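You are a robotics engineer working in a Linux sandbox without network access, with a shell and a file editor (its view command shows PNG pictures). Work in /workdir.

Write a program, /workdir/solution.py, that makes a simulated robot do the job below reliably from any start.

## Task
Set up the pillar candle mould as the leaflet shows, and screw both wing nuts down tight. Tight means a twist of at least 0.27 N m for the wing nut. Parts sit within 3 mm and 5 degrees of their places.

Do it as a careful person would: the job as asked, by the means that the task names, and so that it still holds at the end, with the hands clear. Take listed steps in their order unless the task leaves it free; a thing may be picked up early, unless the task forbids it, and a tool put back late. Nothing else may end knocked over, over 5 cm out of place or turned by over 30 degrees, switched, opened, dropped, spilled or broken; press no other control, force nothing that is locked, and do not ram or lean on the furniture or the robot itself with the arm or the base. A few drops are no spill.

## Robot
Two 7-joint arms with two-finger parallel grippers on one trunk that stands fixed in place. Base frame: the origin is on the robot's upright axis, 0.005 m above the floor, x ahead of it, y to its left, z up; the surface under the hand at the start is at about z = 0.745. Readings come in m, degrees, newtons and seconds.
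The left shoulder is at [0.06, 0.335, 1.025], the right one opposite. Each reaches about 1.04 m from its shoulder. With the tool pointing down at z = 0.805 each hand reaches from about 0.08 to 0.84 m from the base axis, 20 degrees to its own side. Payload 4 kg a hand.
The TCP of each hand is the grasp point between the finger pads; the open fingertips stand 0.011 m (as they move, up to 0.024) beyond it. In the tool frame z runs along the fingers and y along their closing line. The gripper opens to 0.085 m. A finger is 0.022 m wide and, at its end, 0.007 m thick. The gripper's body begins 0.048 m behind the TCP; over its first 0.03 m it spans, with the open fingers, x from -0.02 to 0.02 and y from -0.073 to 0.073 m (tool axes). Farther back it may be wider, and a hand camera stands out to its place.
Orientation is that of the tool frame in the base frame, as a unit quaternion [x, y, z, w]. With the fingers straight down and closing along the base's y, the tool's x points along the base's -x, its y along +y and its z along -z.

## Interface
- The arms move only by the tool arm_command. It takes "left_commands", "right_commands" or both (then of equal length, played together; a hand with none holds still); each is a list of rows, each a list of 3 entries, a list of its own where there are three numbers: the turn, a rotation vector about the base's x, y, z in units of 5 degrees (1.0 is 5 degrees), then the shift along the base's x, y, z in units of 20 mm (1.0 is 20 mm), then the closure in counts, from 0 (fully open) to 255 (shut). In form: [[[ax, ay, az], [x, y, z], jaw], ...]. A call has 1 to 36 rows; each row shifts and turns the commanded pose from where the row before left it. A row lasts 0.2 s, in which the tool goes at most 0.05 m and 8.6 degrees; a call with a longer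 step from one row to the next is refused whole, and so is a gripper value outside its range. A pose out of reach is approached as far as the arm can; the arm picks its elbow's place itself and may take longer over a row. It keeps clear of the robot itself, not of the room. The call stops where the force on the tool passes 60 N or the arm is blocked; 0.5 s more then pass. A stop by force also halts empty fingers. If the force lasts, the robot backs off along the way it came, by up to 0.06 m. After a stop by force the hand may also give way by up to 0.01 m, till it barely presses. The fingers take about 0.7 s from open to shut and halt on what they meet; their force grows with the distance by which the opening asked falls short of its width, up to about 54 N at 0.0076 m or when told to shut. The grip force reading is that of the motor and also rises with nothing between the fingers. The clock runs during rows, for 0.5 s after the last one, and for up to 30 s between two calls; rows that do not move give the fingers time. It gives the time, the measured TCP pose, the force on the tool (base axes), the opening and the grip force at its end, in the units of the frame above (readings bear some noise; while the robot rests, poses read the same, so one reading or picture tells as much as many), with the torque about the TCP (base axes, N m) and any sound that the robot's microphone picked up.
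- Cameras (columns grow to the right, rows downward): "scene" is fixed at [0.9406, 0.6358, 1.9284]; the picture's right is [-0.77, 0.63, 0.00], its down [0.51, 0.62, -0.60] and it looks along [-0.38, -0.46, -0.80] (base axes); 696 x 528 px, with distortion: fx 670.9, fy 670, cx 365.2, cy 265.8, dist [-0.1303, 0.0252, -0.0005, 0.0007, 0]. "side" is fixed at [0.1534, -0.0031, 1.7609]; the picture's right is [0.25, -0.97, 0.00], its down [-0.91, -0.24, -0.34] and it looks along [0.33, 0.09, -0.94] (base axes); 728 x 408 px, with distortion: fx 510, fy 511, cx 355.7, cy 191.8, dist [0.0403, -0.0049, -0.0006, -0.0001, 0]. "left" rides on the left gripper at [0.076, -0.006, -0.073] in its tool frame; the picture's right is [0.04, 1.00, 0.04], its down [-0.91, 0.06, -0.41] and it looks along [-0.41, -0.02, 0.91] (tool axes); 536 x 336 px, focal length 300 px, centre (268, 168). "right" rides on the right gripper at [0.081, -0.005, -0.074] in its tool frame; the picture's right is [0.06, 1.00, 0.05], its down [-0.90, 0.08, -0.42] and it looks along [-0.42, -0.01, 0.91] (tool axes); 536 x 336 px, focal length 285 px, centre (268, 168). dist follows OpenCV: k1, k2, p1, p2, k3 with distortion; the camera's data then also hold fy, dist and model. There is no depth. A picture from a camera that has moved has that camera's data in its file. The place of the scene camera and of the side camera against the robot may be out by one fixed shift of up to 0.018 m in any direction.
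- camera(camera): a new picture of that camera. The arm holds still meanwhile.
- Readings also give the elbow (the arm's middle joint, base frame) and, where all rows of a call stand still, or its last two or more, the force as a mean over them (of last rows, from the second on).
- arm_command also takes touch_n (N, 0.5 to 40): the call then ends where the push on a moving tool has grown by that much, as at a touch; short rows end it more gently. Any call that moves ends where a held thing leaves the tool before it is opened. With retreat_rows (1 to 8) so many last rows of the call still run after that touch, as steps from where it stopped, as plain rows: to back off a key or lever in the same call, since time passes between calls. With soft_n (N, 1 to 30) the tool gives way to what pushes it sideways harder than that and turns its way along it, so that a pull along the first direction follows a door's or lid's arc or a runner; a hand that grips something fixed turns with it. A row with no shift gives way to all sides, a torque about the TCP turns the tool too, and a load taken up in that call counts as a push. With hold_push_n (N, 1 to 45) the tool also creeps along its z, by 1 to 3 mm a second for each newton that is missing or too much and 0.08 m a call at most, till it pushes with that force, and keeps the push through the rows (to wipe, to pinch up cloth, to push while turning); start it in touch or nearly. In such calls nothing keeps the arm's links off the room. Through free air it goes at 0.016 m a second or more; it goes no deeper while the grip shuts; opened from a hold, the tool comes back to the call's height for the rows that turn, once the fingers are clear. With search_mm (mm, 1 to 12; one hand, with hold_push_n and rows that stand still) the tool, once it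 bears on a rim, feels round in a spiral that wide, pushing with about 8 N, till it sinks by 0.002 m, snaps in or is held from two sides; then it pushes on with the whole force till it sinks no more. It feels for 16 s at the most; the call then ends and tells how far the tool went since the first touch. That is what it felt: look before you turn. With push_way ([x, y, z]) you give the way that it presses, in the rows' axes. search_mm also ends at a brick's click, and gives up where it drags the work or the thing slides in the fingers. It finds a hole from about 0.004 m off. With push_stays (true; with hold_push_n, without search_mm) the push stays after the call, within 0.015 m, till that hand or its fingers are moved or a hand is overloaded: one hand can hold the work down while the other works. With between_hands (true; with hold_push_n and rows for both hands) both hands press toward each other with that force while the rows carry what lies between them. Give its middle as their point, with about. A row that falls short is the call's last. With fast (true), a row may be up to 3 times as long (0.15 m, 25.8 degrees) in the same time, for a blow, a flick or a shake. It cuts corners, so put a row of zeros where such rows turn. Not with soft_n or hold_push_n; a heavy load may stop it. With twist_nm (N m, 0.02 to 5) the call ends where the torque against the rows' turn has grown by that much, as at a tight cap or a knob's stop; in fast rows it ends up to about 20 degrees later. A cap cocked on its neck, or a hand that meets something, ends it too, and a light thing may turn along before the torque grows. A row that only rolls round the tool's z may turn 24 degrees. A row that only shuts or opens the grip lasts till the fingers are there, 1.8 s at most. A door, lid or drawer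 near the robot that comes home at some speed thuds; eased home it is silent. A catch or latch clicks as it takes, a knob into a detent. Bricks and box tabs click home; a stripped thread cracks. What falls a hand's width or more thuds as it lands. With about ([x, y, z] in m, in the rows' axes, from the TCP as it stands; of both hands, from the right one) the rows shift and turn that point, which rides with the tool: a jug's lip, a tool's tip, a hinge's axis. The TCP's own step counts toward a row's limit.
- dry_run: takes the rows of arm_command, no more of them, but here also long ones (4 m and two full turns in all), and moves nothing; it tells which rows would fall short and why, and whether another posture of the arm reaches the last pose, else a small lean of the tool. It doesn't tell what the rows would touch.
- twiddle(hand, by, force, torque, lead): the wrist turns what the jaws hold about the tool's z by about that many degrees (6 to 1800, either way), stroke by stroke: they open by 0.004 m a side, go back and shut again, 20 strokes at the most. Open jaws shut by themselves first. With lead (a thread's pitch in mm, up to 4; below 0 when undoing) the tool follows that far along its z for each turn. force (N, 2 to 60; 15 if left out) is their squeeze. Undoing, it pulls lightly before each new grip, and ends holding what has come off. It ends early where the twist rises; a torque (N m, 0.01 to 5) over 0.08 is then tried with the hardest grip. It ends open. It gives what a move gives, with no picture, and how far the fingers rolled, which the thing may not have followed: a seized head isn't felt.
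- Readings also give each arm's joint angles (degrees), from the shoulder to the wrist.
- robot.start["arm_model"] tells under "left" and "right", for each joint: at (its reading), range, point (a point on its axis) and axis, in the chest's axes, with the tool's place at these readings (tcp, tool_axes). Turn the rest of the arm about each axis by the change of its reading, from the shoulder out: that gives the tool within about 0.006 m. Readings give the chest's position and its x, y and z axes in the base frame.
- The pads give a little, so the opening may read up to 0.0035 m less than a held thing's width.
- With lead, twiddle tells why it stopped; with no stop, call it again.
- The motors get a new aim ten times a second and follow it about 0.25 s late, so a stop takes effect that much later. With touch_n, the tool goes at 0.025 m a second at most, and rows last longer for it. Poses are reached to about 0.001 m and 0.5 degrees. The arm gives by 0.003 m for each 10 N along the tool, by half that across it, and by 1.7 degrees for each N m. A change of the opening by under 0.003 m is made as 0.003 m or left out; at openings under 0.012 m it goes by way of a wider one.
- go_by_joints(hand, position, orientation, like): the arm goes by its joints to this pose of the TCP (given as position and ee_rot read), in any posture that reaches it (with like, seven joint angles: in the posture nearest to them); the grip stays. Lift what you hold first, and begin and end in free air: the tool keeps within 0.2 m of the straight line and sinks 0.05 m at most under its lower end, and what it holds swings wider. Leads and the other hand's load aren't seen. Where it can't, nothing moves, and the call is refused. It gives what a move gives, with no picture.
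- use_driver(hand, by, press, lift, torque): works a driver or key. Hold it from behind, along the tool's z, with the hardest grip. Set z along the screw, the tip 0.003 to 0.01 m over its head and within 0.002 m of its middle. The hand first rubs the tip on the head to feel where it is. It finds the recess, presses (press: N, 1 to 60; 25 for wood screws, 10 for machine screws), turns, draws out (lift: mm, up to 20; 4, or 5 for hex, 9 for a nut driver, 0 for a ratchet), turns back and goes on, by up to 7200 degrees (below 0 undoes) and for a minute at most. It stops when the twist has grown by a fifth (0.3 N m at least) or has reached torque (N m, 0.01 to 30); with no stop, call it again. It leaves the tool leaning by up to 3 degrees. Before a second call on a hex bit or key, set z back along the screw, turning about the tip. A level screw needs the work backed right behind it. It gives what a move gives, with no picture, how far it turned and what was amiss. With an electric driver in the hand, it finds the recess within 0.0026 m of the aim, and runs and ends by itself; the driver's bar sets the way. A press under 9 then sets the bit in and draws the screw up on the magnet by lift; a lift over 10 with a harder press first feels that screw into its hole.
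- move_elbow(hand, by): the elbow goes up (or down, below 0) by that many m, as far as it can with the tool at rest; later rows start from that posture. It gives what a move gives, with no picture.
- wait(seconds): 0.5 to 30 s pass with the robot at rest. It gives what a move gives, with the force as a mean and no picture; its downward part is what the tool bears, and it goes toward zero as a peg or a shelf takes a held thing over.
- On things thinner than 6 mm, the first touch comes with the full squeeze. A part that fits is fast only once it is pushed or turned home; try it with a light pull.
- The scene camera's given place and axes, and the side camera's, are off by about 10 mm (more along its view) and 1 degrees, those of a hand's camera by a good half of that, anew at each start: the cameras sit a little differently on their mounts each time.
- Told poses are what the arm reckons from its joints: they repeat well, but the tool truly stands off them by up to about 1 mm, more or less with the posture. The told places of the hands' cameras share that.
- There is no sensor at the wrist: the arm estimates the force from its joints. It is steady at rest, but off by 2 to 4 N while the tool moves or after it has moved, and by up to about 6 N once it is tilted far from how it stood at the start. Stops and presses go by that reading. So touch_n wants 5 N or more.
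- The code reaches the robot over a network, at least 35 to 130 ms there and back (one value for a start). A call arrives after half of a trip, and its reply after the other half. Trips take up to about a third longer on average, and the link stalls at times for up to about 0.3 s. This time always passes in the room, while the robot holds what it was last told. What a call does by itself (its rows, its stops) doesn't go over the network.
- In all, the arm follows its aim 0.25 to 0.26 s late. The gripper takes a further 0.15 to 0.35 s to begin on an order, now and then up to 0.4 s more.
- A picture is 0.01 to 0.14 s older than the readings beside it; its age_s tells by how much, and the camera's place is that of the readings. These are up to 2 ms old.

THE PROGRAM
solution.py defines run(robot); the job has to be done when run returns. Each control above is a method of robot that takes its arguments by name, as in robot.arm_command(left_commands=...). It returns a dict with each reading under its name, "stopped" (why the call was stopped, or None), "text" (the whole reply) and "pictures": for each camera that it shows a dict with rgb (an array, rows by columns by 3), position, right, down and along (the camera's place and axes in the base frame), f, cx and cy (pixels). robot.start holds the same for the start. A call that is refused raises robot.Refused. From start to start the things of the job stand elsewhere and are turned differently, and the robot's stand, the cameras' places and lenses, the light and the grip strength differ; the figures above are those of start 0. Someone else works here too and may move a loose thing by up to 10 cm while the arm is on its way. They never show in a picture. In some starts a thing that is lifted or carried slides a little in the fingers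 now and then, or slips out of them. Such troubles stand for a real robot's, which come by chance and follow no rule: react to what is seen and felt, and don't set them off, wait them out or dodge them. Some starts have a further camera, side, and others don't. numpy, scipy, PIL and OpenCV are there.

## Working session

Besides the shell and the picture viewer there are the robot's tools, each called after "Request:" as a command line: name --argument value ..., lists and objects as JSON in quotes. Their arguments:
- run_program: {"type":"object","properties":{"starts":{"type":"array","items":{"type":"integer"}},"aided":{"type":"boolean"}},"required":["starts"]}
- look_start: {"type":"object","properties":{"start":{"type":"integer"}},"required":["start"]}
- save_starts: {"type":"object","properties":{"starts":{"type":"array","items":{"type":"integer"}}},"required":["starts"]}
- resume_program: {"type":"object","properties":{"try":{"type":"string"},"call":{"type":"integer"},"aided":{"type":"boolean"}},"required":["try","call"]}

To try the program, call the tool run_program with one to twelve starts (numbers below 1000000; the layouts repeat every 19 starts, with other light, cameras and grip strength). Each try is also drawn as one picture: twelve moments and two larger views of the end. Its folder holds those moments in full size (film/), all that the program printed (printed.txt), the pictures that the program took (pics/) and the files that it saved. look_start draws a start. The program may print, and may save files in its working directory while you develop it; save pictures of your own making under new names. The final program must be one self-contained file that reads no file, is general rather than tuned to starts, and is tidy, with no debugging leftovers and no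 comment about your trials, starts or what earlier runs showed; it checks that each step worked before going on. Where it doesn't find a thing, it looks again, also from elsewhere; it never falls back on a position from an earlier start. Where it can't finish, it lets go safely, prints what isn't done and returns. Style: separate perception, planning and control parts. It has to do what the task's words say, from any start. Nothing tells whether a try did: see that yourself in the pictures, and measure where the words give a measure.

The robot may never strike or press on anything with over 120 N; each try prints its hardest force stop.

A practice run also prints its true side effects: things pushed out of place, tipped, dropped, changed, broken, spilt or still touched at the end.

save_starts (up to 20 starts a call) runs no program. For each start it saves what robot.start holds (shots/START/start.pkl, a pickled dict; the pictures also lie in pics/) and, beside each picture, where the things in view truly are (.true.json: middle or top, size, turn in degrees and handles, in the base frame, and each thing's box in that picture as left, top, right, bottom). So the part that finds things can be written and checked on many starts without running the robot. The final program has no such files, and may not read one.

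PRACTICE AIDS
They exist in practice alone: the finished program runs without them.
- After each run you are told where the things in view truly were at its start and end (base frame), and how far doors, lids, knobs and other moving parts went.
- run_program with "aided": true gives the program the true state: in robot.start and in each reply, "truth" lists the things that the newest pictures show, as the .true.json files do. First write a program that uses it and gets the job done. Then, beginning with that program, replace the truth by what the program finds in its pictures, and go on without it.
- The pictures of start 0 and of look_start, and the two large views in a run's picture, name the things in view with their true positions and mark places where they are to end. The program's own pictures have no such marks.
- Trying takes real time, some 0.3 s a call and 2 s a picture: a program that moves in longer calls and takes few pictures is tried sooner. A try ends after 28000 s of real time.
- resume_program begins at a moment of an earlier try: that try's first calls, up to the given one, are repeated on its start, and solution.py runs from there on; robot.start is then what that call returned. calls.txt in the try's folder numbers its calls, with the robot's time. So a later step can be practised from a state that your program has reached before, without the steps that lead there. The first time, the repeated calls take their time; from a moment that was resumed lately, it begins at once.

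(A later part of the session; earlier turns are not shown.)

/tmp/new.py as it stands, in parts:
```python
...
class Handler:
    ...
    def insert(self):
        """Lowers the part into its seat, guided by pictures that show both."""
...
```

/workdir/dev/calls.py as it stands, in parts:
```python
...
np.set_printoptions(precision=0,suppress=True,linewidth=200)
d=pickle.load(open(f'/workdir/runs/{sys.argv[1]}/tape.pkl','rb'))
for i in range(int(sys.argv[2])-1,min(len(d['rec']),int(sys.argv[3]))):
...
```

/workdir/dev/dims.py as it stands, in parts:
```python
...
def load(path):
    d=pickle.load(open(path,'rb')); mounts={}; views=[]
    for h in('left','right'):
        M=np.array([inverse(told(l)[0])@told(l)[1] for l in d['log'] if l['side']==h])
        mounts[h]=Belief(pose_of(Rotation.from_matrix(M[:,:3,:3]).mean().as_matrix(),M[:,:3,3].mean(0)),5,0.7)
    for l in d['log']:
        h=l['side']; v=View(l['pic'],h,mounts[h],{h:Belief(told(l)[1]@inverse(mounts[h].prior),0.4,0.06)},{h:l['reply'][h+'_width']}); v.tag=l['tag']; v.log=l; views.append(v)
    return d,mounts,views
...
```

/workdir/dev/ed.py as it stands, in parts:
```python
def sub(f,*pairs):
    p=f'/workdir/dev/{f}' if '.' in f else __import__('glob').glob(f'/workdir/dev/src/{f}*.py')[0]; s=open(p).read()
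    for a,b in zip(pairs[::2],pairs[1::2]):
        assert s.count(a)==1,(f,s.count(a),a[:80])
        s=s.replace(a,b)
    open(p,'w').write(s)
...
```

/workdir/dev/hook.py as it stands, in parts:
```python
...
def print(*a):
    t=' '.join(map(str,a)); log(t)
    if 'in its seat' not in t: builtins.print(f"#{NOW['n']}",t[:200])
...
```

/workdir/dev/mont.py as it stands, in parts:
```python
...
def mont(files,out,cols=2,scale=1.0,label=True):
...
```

Request:
run_program --starts '[134,135,136,137,138,139,140,141,142,143,144,145]'

```text
start 134: the program ran to its end; ended at 892 s after 603 calls; force stops 0; side effects: none; picture: runs/046_start134/film.png
truly, at the start (base frame, m): mould base middle [0.517, -0.042, 0.814], turned -172.0 degrees; wick pin middle [0.644, 0.299, 0.818], turned 12.0 degrees; mould half middle [0.42, 0.143, 0.81], turned 108.0 degrees; mould half middle [0.646, 0.2, 0.81], turned 118.0 degrees; clamp band middle [0.376, -0.263, 0.773], turned -147.0 degrees; top bar middle [0.575, -0.351, 0.775], turned -85.0 degrees; wing nut middle [0.501, -0.445, 0.768], turned 140.0 degrees; wing nut middle [0.442, -0.384, 0.768], turned -98.0 degrees; mould clamp board middle [0.49, -0.358, 0.76], turned -85.0 degrees; mould leaflet middle [0.782, -0.105, 0.883], turned -96.0 degrees; mould half board middle [0.551, 0.225, 0.756], turned -107.0 degrees
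truly, at the end (base frame, m): mould base middle [0.517, -0.042, 0.814], turned -173.0 degrees; wick pin middle [0.517, -0.042, 0.816], turned -28.0 degrees; mould half middle [0.531, -0.04, 0.811], turned 7.0 degrees; mould half middle [0.504, -0.044, 0.811], turned -173.0 degrees; clamp band middle [0.518, -0.042, 0.817], turned -173.0 degrees; top bar middle [0.517, -0.042, 0.864], turned -173.0 degrees; wing nut middle [0.577, -0.034, 0.88], turned -13.0 degrees; wing nut middle [0.457, -0.05, 0.88], turned -7.0 degrees
A pin is in its seat.
A half is in its seat.
A half is in its seat.
A band is in its seat.
A bar is in its seat.
A wing nut is tight.
Setback: the nut is not where it was thought to be.
A wing nut is tight.
The mould is set up and both wing nuts are tight.

start 135: the program ran to its end; ended at 1043 s after 662 calls; force stops 0; side effects: none; picture: runs/046_start135/film.png
truly, at the start (base frame, m): mould base middle [0.551, 0.136, 0.812], turned -145.0 degrees; wick pin middle [0.53, 0.468, 0.816], turned 166.0 degrees; mould half middle [0.392, 0.373, 0.807], turned 97.0 degrees; mould half middle [0.542, 0.336, 0.807], turned 140.0 degrees; clamp band middle [0.446, -0.133, 0.77], turned 146.0 degrees; top bar middle [0.627, -0.139, 0.772], turned -90.0 degrees; wing nut middle [0.456, -0.25, 0.765], turned -106.0 degrees; wing nut middle [0.533, -0.252, 0.765], turned 70.0 degrees; mould half board middle [0.48, 0.449, 0.753], turned -84.0 degrees; mould leaflet middle [0.783, 0.179, 0.881], turned -83.0 degrees; mould clamp board middle [0.546, -0.139, 0.758], turned -90.0 degrees
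truly, at the end (base frame, m): mould base middle [0.551, 0.136, 0.812], turned -144.0 degrees; wick pin middle [0.551, 0.136, 0.813], turned 125.0 degrees; mould half middle [0.562, 0.143, 0.808], turned 36.0 degrees; mould half middle [0.54, 0.128, 0.808], turned -144.0 degrees; clamp band middle [0.552, 0.136, 0.814], turned -144.0 degrees; top bar middle [0.551, 0.135, 0.862], turned -145.0 degrees; wing nut middle [0.6, 0.171, 0.877], turned 80.0 degrees; wing nut middle [0.502, 0.101, 0.877], turned 57.0 degrees
A pin is in its seat.
A half is in its seat.
A half is in its seat.
A band is in its seat.
A bar is in its seat.
A wing nut is tight.
A wing nut is tight.
The mould is set up and both wing nuts are tight.

start 136: the program ran to its end; ended at 1035 s after 668 calls; force stops 0; side effects: none; picture: runs/046_start136/film.png
truly, at the start (base frame, m): mould base middle [0.544, -0.131, 0.819], turned 72.0 degrees; wick pin middle [0.66, 0.142, 0.824], turned 87.0 degrees; mould half middle [0.533, 0.188, 0.815], turned 35.0 degrees; mould half middle [0.501, 0.105, 0.815], turned -120.0 degrees; clamp band middle [0.417, -0.278, 0.779], turned 124.0 degrees; top bar middle [0.579, -0.395, 0.782], turned 42.0 degrees; wing nut middle [0.632, -0.435, 0.774], turned 94.0 degrees; wing nut middle [0.515, -0.395, 0.774], turned -23.0 degrees; mould half board middle [0.566, 0.188, 0.762], turned -110.0 degrees; mould clamp board middle [0.512, -0.379, 0.767], turned -108.0 degrees
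truly, at the end (base frame, m): mould base middle [0.541, -0.132, 0.819], turned 72.0 degrees; wick pin middle [0.541, -0.132, 0.82], turned 53.0 degrees; mould half middle [0.544, -0.119, 0.816], turned 72.0 degrees; mould half middle [0.536, -0.144, 0.816], turned -108.0 degrees; clamp band middle [0.541, -0.131, 0.821], turned -107.0 degrees; top bar middle [0.54, -0.132, 0.868], turned 72.0 degrees; wing nut middle [0.523, -0.188, 0.883], turned 125.0 degrees; wing nut middle [0.558, -0.076, 0.883], turned 138.0 degrees
A pin is in its seat.
Setback: the half is sliding out of the fingers.
A half is in its seat.
A half is in its seat.
A band is in its seat.
A bar is in its seat.
A wing nut is tight.
A wing nut is tight.
The mould is set up and both wing nuts are tight.

start 137: the program ran to its end; ended at 988 s after 681 calls; force stops 0; side effects: none; picture: runs/046_start137/film.png
truly, at the start (base frame, m): mould base middle [0.464, -0.015, 0.824], turned -151.0 degrees; wick pin middle [0.542, 0.374, 0.829], turned -9.0 degrees; mould half middle [0.417, 0.239, 0.819], turned 13.0 degrees; mould half middle [0.432, 0.408, 0.819], turned 145.0 degrees; clamp band middle [0.441, -0.267, 0.78], turned 76.0 degrees; top bar middle [0.559, -0.299, 0.78], turned -157.0 degrees; wing nut middle [0.362, -0.29, 0.775], turned 82.0 degrees; wing nut middle [0.615, -0.342, 0.764], turned 17.0 degrees; mould clamp board middle [0.48, -0.267, 0.767], turned -105.0 degrees; mould half board middle [0.519, 0.282, 0.763], turned -94.0 degrees; mould leaflet middle [0.787, -0.017, 0.89], turned -96.0 degrees
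truly, at the end (base frame, m): mould base middle [0.464, -0.015, 0.824], turned -151.0 degrees; wick pin middle [0.464, -0.014, 0.826], turned -56.0 degrees; mould half middle [0.477, -0.007, 0.821], turned 29.0 degrees; mould half middle [0.452, -0.021, 0.821], turned -151.0 degrees; clamp band middle [0.464, -0.014, 0.827], turned 29.0 degrees; top bar middle [0.464, -0.014, 0.877], turned -151.0 degrees; wing nut middle [0.409, -0.045, 0.893], turned -62.0 degrees; wing nut middle [0.52, 0.016, 0.893], turned 112.0 degrees; mould clamp board middle [0.48, -0.267, 0.767], turned -105.0 degrees
A pin is in its seat.
A half is in its seat.
A half is in its seat.
A band is in its seat.
A bar is in its seat.
A wing nut is tight.
A wing nut is tight.
The mould is set up and both wing nuts are tight.

start 138: the program ran to its end; ended at 1222 s after 787 calls; force stops 0; side effects: none; picture: runs/046_start138/film.png
truly, at the start (base frame, m): mould base middle [0.64, 0.13, 0.805], turned 149.0 degrees; wick pin middle [0.462, 0.272, 0.81], turned 93.0 degrees; mould half middle [0.57, 0.487, 0.802], turned -93.0 degrees; mould half middle [0.503, 0.374, 0.802], turned -168.0 degrees; clamp band middle [0.466, -0.118, 0.765], turned -22.0 degrees; top bar middle [0.681, -0.135, 0.768], turned -94.0 degrees; wing nut middle [0.637, -0.256, 0.761], turned -5.0 degrees; wing nut middle [0.576, -0.118, 0.761], turned -130.0 degrees; mould half board middle [0.54, 0.401, 0.749], turned -80.0 degrees; mould clamp board middle [0.601, -0.13, 0.753], turned -94.0 degrees
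truly, at the end (base frame, m): mould base middle [0.629, 0.136, 0.805], turned 147.0 degrees; wick pin middle [0.629, 0.136, 0.807], turned 90.0 degrees; mould half middle [0.64, 0.129, 0.802], turned -32.0 degrees; mould half middle [0.618, 0.143, 0.802], turned 148.0 degrees; clamp band middle [0.629, 0.136, 0.808], turned -32.0 degrees; top bar middle [0.63, 0.136, 0.854], turned -33.0 degrees; wing nut middle [0.678, 0.105, 0.869], turned -27.0 degrees; wing nut middle [0.58, 0.167, 0.869], turned 156.0 degrees
A pin is in its seat.
Setback: the half is sliding out of the fingers.
Setback: the half is not where it was thought to be.
A half is in its seat.
A half is in its seat.
A band is in its seat.
A bar is in its seat.
A wing nut is tight.
A wing nut is tight.
The mould is set up and both wing nuts are tight.

start 139: the program ran to its end; ended at 1022 s after 678 calls; force stops 0; side effects: none; picture: runs/046_start139/film.png
truly, at the start (base frame, m): mould base middle [0.492, 0.053, 0.814], turned 114.0 degrees; wick pin middle [0.383, 0.384, 0.818], turned -74.0 degrees; mould half middle [0.4, 0.226, 0.81], turned 104.0 degrees; mould half middle [0.516, 0.202, 0.81], turned -116.0 degrees; clamp band middle [0.476, -0.378, 0.773], turned -90.0 degrees; top bar middle [0.611, -0.253, 0.775], turned -73.0 degrees; wing nut middle [0.574, -0.382, 0.769], turned 103.0 degrees; wing nut middle [0.512, -0.147, 0.767], turned 150.0 degrees; mould clamp board middle [0.544, -0.275, 0.761], turned -80.0 degrees; mould half board middle [0.494, 0.329, 0.758], turned -79.0 degrees; mould leaflet middle [0.793, 0.038, 0.885], turned -84.0 degrees
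truly, at the end (base frame, m): mould base middle [0.487, 0.047, 0.814], turned 110.0 degrees; wick pin middle [0.487, 0.047, 0.815], turned -101.0 degrees; mould half middle [0.483, 0.06, 0.81], turned 110.0 degrees; mould half middle [0.492, 0.035, 0.81], turned -70.0 degrees; clamp band middle [0.487, 0.047, 0.816], turned -70.0 degrees; top bar middle [0.487, 0.047, 0.862], turned -70.0 degrees; wing nut middle [0.467, 0.101, 0.877], turned -164.0 degrees; wing nut middle [0.507, -0.008, 0.877], turned 176.0 degrees
A pin is in its seat.
A half is in its seat.
A half is in its seat.
A band is in its seat.
A bar is in its seat.
A wing nut is tight.
Setback: the nut is not where it was thought to be.
A wing nut is tight.
The mould is set up and both wing nuts are tight.

start 140: the program ran to its end; ended at 1256 s after 801 calls; force stops 0; side effects: none; picture: runs/046_start140/film.png
truly, at the start (base frame, m): mould base middle [0.608, -0.101, 0.808], turned 161.0 degrees; wick pin middle [0.683, 0.164, 0.813], turned -101.0 degrees; mould half middle [0.531, 0.287, 0.804], turned -38.0 degrees; mould half middle [0.6, 0.036, 0.759], turned -49.0 degrees; clamp band middle [0.486, -0.426, 0.768], turned 35.0 degrees; top bar middle [0.626, -0.369, 0.771], turned -91.0 degrees; wing nut middle [0.597, -0.225, 0.754], turned 44.0 degrees; wing nut middle [0.401, -0.43, 0.754], turned 77.0 degrees; mould clamp board middle [0.549, -0.367, 0.756], turned -91.0 degrees; mould half board middle [0.603, 0.239, 0.751], turned -98.0 degrees
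truly, at the end (base frame, m): mould base middle [0.609, -0.101, 0.808], turned 161.0 degrees; wick pin middle [0.608, -0.101, 0.809], turned -120.0 degrees; mould half middle [0.621, -0.106, 0.805], turned -19.0 degrees; mould half middle [0.596, -0.097, 0.805], turned 161.0 degrees; clamp band middle [0.609, -0.101, 0.81], turned -19.0 degrees; top bar middle [0.608, -0.101, 0.857], turned 161.0 degrees; wing nut middle [0.552, -0.082, 0.872], turned -110.0 degrees; wing nut middle [0.665, -0.12, 0.872], turned 68.0 degrees
A pin is in its seat.
A half is in its seat.
A half is in its seat.
Setback: the band is not where it was thought to be.
A band is in its seat.
A bar is in its seat.
A wing nut is tight.
A wing nut is tight.
The mould is set up and both wing nuts are tight.

start 141: the program ran to its end; ended at 1138 s after 722 calls; force stops 0; side effects: none; picture: runs/046_start141/film.png
truly, at the start (base frame, m): mould base middle [0.518, -0.137, 0.822], turned 160.0 degrees; wick pin middle [0.557, 0.172, 0.827], turned 50.0 degrees; mould half middle [0.565, 0.061, 0.818], turned -48.0 degrees; mould half middle [0.432, 0.245, 0.818], turned -98.0 degrees; clamp band middle [0.352, -0.443, 0.781], turned 147.0 degrees; top bar middle [0.559, -0.368, 0.784], turned 86.0 degrees; wing nut middle [0.443, -0.288, 0.776], turned -143.0 degrees; wing nut middle [0.424, -0.411, 0.776], turned -134.0 degrees; mould clamp board middle [0.47, -0.393, 0.768], turned -72.0 degrees; mould leaflet middle [0.751, -0.119, 0.891], turned -91.0 degrees; mould half board middle [0.464, 0.148, 0.764], turned -82.0 degrees
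truly, at the end (base frame, m): mould base middle [0.517, -0.138, 0.822], turned 160.0 degrees; wick pin middle [0.517, -0.138, 0.824], turned 44.0 degrees; mould half middle [0.53, -0.143, 0.819], turned -20.0 degrees; mould half middle [0.505, -0.134, 0.819], turned 160.0 degrees; clamp band middle [0.517, -0.138, 0.825], turned 160.0 degrees; top bar middle [0.518, -0.138, 0.873], turned -20.0 degrees; wing nut middle [0.46, -0.118, 0.888], turned 143.0 degrees; wing nut middle [0.575, -0.159, 0.888], turned -111.0 degrees; black bag middle [0.188, 0.714, 0.957], its own corners [[0.053, 0.52, 0.957], [0.316, 0.516, 0.959], [0.323, 0.916, 0.956], [0.059, 0.92, 0.956]], 100% lying open; mould clamp board middle [0.47, -0.393, 0.768], turned -72.0 degrees
A pin is in its seat.
Setback: the half is sliding out of the fingers.
Setback: the half is not where it was thought to be.
A half is in its seat.
A half is in its seat.
A band is in its seat.
A half is in its seat.
A bar is in its seat.
Setback: the part left the fingers.
A wing nut is tight.
A wing nut is tight.
The mould is set up and both wing nuts are tight.

start 142: the program ran to its end; ended at 1071 s after 703 calls; force stops 0; side effects: none; picture: runs/046_start142/film.png
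truly, at the start (base frame, m): mould base middle [0.577, 0.153, 0.808], turned -164.0 degrees; wick pin middle [0.412, 0.509, 0.814], turned 102.0 degrees; mould half middle [0.517, 0.48, 0.806], turned -84.0 degrees; mould half middle [0.578, 0.329, 0.806], turned -119.0 degrees; clamp band middle [0.453, -0.232, 0.77], turned 61.0 degrees; top bar middle [0.681, -0.182, 0.773], turned -76.0 degrees; wing nut middle [0.474, -0.16, 0.766], turned 169.0 degrees; wing nut middle [0.575, -0.162, 0.765], turned 99.0 degrees; mould clamp board middle [0.598, -0.202, 0.758], turned -76.0 degrees; mould half board middle [0.532, 0.434, 0.754], turned -97.0 degrees
truly, at the end (base frame, m): mould base middle [0.566, 0.151, 0.808], turned -156.0 degrees; wick pin middle [0.566, 0.151, 0.81], turned 65.0 degrees; mould half middle [0.578, 0.156, 0.805], turned 24.0 degrees; mould half middle [0.555, 0.146, 0.805], turned -156.0 degrees; clamp band middle [0.567, 0.151, 0.811], turned -156.0 degrees; top bar middle [0.567, 0.151, 0.856], turned -156.0 degrees; wing nut middle [0.514, 0.128, 0.871], turned 154.0 degrees; wing nut middle [0.619, 0.174, 0.871], turned 85.0 degrees
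A pin is in its seat.
A half is in its seat.
A half is in its seat.
A band is in its seat.
A bar is in its seat.
A wing nut is tight.
A wing nut is tight.
The mould is set up and both wing nuts are tight.

start 143: the program ran to its end; ended at 1631 s after 819 calls; force stops 0; side effects: none; picture: runs/046_start143/film.png
truly, at the start (base frame, m): mould base middle [0.441, -0.041, 0.815], turned -100.0 degrees; wick pin middle [0.396, 0.144, 0.82], turned -162.0 degrees; mould half middle [0.521, 0.188, 0.81], turned -33.0 degrees; mould half middle [0.567, 0.322, 0.81], turned 44.0 degrees; clamp band middle [0.396, -0.226, 0.769], turned 133.0 degrees; top bar middle [0.5, -0.344, 0.769], turned 24.0 degrees; wing nut middle [0.433, -0.47, 0.764], turned -2.0 degrees; wing nut middle [0.518, -0.239, 0.763], turned -88.0 degrees; mould clamp board middle [0.43, -0.355, 0.757], turned -99.0 degrees; mould half board middle [0.472, 0.222, 0.754], turned -105.0 degrees; mould leaflet middle [0.716, -0.101, 0.881], turned -92.0 degrees
truly, at the end (base frame, m): mould base middle [0.441, -0.041, 0.815], turned -100.0 degrees; wick pin middle [0.442, -0.042, 0.817], turned 173.0 degrees; mould half middle [0.444, -0.027, 0.812], turned 80.0 degrees; mould half middle [0.439, -0.055, 0.812], turned -100.0 degrees; clamp band middle [0.442, -0.041, 0.818], turned -100.0 degrees; top bar middle [0.442, -0.041, 0.868], turned 102.0 degrees; wing nut middle [0.433, -0.47, 0.764], turned -2.0 degrees; wing nut middle [0.518, -0.239, 0.763], turned -88.0 degrees; mould clamp board middle [0.43, -0.355, 0.757], turned -99.0 degrees
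A pin is in its seat.
A half is in its seat.
A half is in its seat.
A band is in its seat.
Setback: the bar is no longer where it was.
Setback: the bar is not where it was thought to be.
Setback: the pin is not where it was thought to be.
Setback: the pin is not where it was thought to be.
Setback: the pin is not where it was thought to be.
Setback: the pin is not where it was thought to be.
Setback: the pin is not where it was thought to be.
Setback: the pin is not where it was thought to be.
Setback: the pin is not where it was thought to be.
Setback: the pin is not where it was thought to be.
Giving up: too many tries have failed.
Not done: placing a pin, placing a half, placing a half, placing a band, placing a bar, placing a nut, placing a nut, tightening a nut, tightening a nut.

start 144: the program ran to its end; ended at 868 s after 578 calls; force stops 0; side effects: none; picture: runs/046_start144/film.png
truly, at the start (base frame, m): mould base middle [0.444, -0.151, 0.819], turned -122.0 degrees; wick pin middle [0.387, 0.237, 0.823], turned 26.0 degrees; mould half middle [0.598, 0.147, 0.814], turned -2.0 degrees; mould half middle [0.374, 0.133, 0.814], turned 44.0 degrees; clamp band middle [0.516, -0.329, 0.776], turned -98.0 degrees; top bar middle [0.55, -0.461, 0.776], turned -137.0 degrees; wing nut middle [0.388, -0.41, 0.771], turned 49.0 degrees; wing nut middle [0.429, -0.498, 0.771], turned 15.0 degrees; mould clamp board middle [0.472, -0.44, 0.764], turned -93.0 degrees; mould leaflet middle [0.757, -0.151, 0.888], turned -94.0 degrees; mould half board middle [0.478, 0.145, 0.76], turned -97.0 degrees
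truly, at the end (base frame, m): mould base middle [0.444, -0.151, 0.819], turned -122.0 degrees; wick pin middle [0.444, -0.151, 0.82], turned -6.0 degrees; mould half middle [0.437, -0.162, 0.816], turned -123.0 degrees; mould half middle [0.452, -0.139, 0.816], turned 58.0 degrees; clamp band middle [0.445, -0.15, 0.821], turned -123.0 degrees; top bar middle [0.445, -0.151, 0.869], turned -122.0 degrees; wing nut middle [0.477, -0.099, 0.885], turned 21.0 degrees; wing nut middle [0.412, -0.202, 0.885], turned 10.0 degrees; black bag middle [0.231, 0.712, 0.953], its own corners [[0.088, 0.526, 0.953], [0.35, 0.509, 0.956], [0.375, 0.908, 0.953], [0.113, 0.925, 0.953]], 100% lying open
A pin is in its seat.
A half is in its seat.
A half is in its seat.
A band is in its seat.
Setback: the bar is no longer where it was.
A bar is in its seat.
A wing nut is tight.
A wing nut is tight.
The mould is set up and both wing nuts are tight.

start 145: the program ran to its end; ended at 948 s after 621 calls; force stops 0; side effects: none; picture: runs/046_start145/film.png
truly, at the start (base frame, m): mould base middle [0.581, -0.038, 0.82], turned 15.0 degrees; wick pin middle [0.659, 0.268, 0.825], turned 163.0 degrees; mould half middle [0.563, 0.327, 0.816], turned -63.0 degrees; mould half middle [0.531, 0.268, 0.816], turned 14.0 degrees; clamp band middle [0.558, -0.218, 0.78], turned 127.0 degrees; top bar middle [0.632, -0.333, 0.779], turned -39.0 degrees; wing nut middle [0.438, -0.414, 0.776], turned -11.0 degrees; wing nut middle [0.458, -0.221, 0.775], turned -17.0 degrees; mould half board middle [0.654, 0.272, 0.764], turned -98.0 degrees; mould clamp board middle [0.567, -0.323, 0.768], turned -98.0 degrees
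truly, at the end (base frame, m): mould base middle [0.589, -0.015, 0.82], turned -48.0 degrees; wick pin middle [0.589, -0.015, 0.821], turned 57.0 degrees; mould half middle [0.58, -0.006, 0.817], turned 132.0 degrees; mould half middle [0.598, -0.025, 0.817], turned -48.0 degrees; clamp band middle [0.589, -0.015, 0.822], turned 132.0 degrees; top bar middle [0.59, -0.015, 0.868], turned -48.0 degrees; wing nut middle [0.628, -0.058, 0.883], turned -89.0 degrees; wing nut middle [0.55, 0.028, 0.883], turned -84.0 degrees
A pin is in its seat.
A half is in its seat.
A half is in its seat.
A band is in its seat.
A bar is in its seat.
A wing nut is tight.
A wing nut is tight.
The mould is set up and both wing nuts are tight.
```

View /workdir/runs/046_start145/film.png

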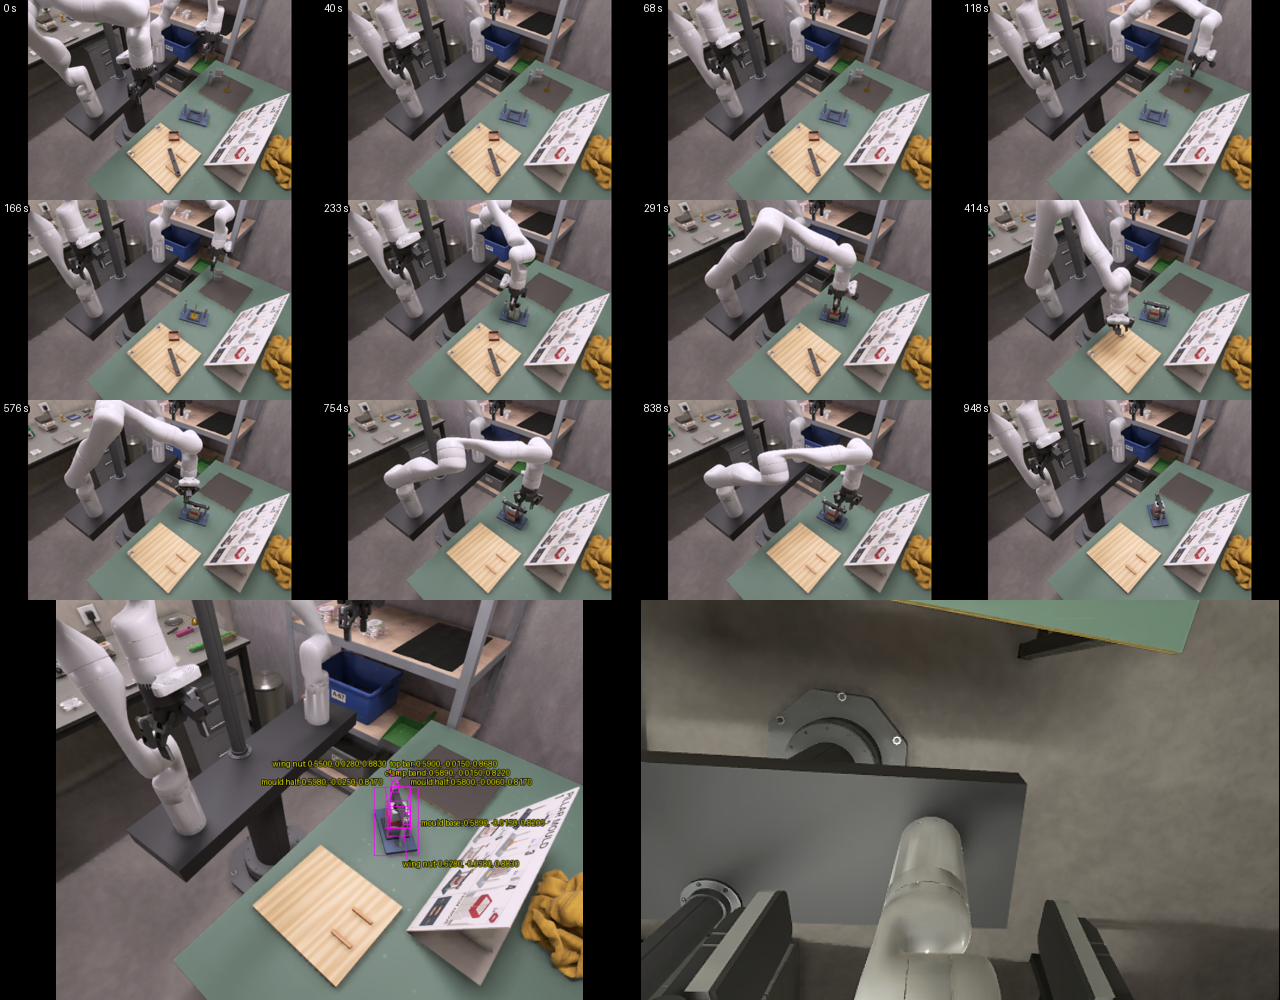

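```bash
cd /workdir; cat > dev/pics.py <<'E'
"""pics.py RUN t0 t1 out [cols scale]: the program's pictures between two robot times"""
import glob,json,os,sys,cv2
sys.path.insert(0,'/workdir/dev'); from mont import mont
r=f'/workdir/runs/{sys.argv[1]}'; calls=[l.split() for l in open(r+'/calls.txt') if 'camera' in l]
pics=[f for f in sorted(glob.glob(r+'/pics/*.png'),key=lambda f:int(os.path.basename(f).split('_')[0])) if '/000_' not in f]; ims=[]
for c,f in zip(calls,pics):
    if float(sys.argv[2])<=float(c[1])<=float(sys.argv[3]):
        im=cv2.imread(f); cv2.putText(im,f'{os.path.basename(f)[:-4]} #{c[0]} {c[1]}s',(6,24),0,.8,(0,255,255),2); ims.append(im)
print(len(ims)); mont(ims,sys.argv[4],int(sys.argv[5]),float(sys.argv[6]))
E
python3 dev/pics.py 046_start143 325 560 view/s143.png 5 0.5
```

```text
27
```

View /workdir/view/s143.png

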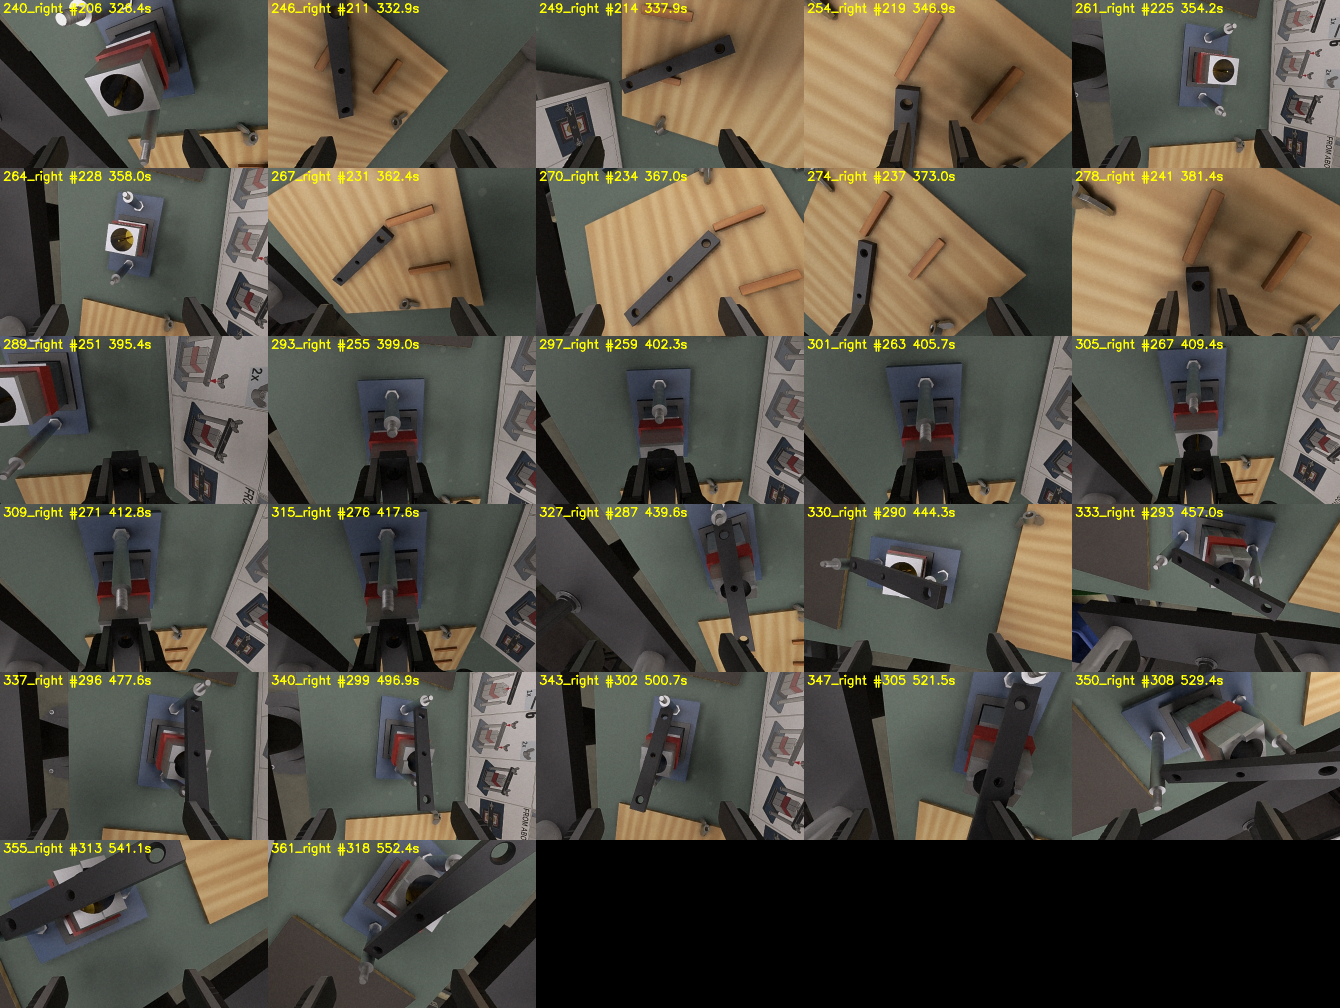

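```bash
cd /workdir; awk '$1>=238 && $1<=288' runs/046_start143/calls.txt | awk '{printf "%s:%s:%s ", $1,$2,substr($4,1,3)}'; echo; python3 - <<'E'
import json,numpy as np,cv2,sys
sys.path.insert(0,'dev'); from mont import mont
np.set_printoptions(precision=1,suppress=True)
def P(n):
    p=json.load(open(f'runs/046_start143/pics/{n}_right.json')); M=np.eye(4); M[:3]=np.c_[p['right'],p['down'],p['along'],p['position']]; return M
import pickle,glob
C0=P('000')
print(C0.round(4).tolist())
ims=[]
for n in (278,289,293,297,301,305,309,315):
    T=P(n)@np.linalg.inv(C0); 
    z=T[:3,:3]@[0,0,-1]; tcp=T@np.r_[C0[:3,3]+[.079,.005,-.074],1]
    print(n,tcp[:3]*1e3,'lean',np.degrees(np.arccos(-z[2])).round(1),z[:2].round(2).tolist())
    im=cv2.imread(f'runs/046_start143/pics/{n}_right.png')[116:,160:380]; im=(255*(im/255.)**.55).astype(np.uint8); im=cv2.resize(im,None,fx=1.5,fy=1.5,interpolation=cv2.INTER_CUBIC); cv2.putText(im,str(n),(4,16),0,.6,(0,255,255)); ims.append(im)
mont(ims,'view/b143.png',4)
E
python3 dev/pics.py 046_start145 830 950 view/s145.png 4 0.6; awk '$2>=838' runs/046_start145/calls.txt | awk '{printf "%s:%s:%s ", $1,$2,substr($4,1,3)}'
```

```text
238:377.5:arm 239:380.5:go_ 240:381.3:arm 241:381.4:cam 242:382.3:arm 243:383.7:arm 244:384.7:arm 245:385.4:arm 246:387.0:arm 247:389.8:arm 248:392.2:go_ 249:394.6:arm 250:395.4:arm 251:395.4:cam 252:397.1:go_ 253:398.1:arm 254:398.9:arm 255:399.0:cam 256:400.3:arm 257:401.4:go_ 258:402.2:arm 259:402.3:cam 260:403.4:go_ 261:404.8:arm 262:405.6:arm 263:405.7:cam 264:407.4:arm 265:408.5:go_ 266:409.3:arm 267:409.4:cam 268:410.6:go_ 269:411.9:arm 270:412.7:arm 271:412.8:cam 272:413.8:arm 273:415.7:arm 274:416.7:arm 275:417.5:arm 276:417.6:cam 277:418.6:arm 278:420.4:arm 279:430.9:arm 280:431.9:arm 281:433.1:arm 282:434.1:arm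 283:435.0:arm 284:436.6:arm 285:438.8:go_ 286:439.5:arm 287:439.6:cam 288:443.4:go_ 
[[0.0236, 0.9161, 0.4002, 0.3644], [0.9975, -0.0481, 0.0515, -0.401], [0.0665, 0.398, -0.915, 1.164], [0.0, 0.0, 0.0, 1.0]]
278 [ 469.4 -341.1  810.2] lean nan [-0.0, 0.0]
289 [ 549.6 -105.4  925.6] lean nan [-0.0, -0.0]
293 [453.3  -3.3 917.7] lean 0.7 [-0.0, -0.0]
297 [453.8  -3.6 937.4] lean 4.3 [-0.02, -0.07]
301 [454.6  -2.7 906. ] lean 9.1 [-0.03, -0.15]
305 [454.9  -1.5 945.1] lean 14.2 [-0.05, -0.24]
309 [455.2   0.1 907.6] lean 19.6 [-0.07, -0.33]
315 [455.4  -0.6 906.2] lean 19.5 [-0.06, -0.33]
5
547:838.8:arm 548:840.4:arm 549:841.4:arm 550:844.4:arm 551:845.2:arm 552:846.6:arm 553:850.0:arm 554:850.8:arm 555:850.9:cam 556:851.8:arm 557:853.6:arm 558:854.6:arm 559:855.4:arm 560:858.6:arm 561:859.6:arm 562:860.8:arm 563:863.9:arm 564:864.7:arm 565:864.8:cam 566:865.7:arm 567:867.3:arm 568:868.7:arm 569:869.7:arm 570:870.5:arm 571:871.3:arm 572:876.5:arm 573:877.9:arm 574:879.5:arm 575:883.2:arm 576:884.0:arm 577:884.1:cam 578:885.0:arm 579:886.6:arm 580:888.0:arm 581:889.0:arm 582:889.8:arm 583:890.6:arm 584:895.8:arm 585:897.2:arm 586:898.6:arm 587:902.3:arm 588:903.1:arm 589:903.2:cam 590:904.1:arm 591:905.7:arm 592:907.1:arm 593:908.1:arm 594:908.9:arm 595:909.8:arm 596:914.9:arm 597:916.3:arm 598:917.3:arm 599:918.3:arm 600:919.1:arm 601:920.1:arm 602:921.1:arm 603:922.1:arm 604:923.2:arm 605:924.2:arm 606:925.2:arm 607:926.2:arm 608:927.2:arm 609:928.3:arm 610:929.3:arm 611:930.1:arm 612:931.1:arm 613:932.1:arm 614:933.2:arm 615:935.0:arm 616:936.5:arm 617:937.7:arm 618:938.5:arm 619:939.9:arm 620:941.3:arm 621:948.1:go_ <stdin>:13: RuntimeWarning: invalid value encountered in arccos
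```

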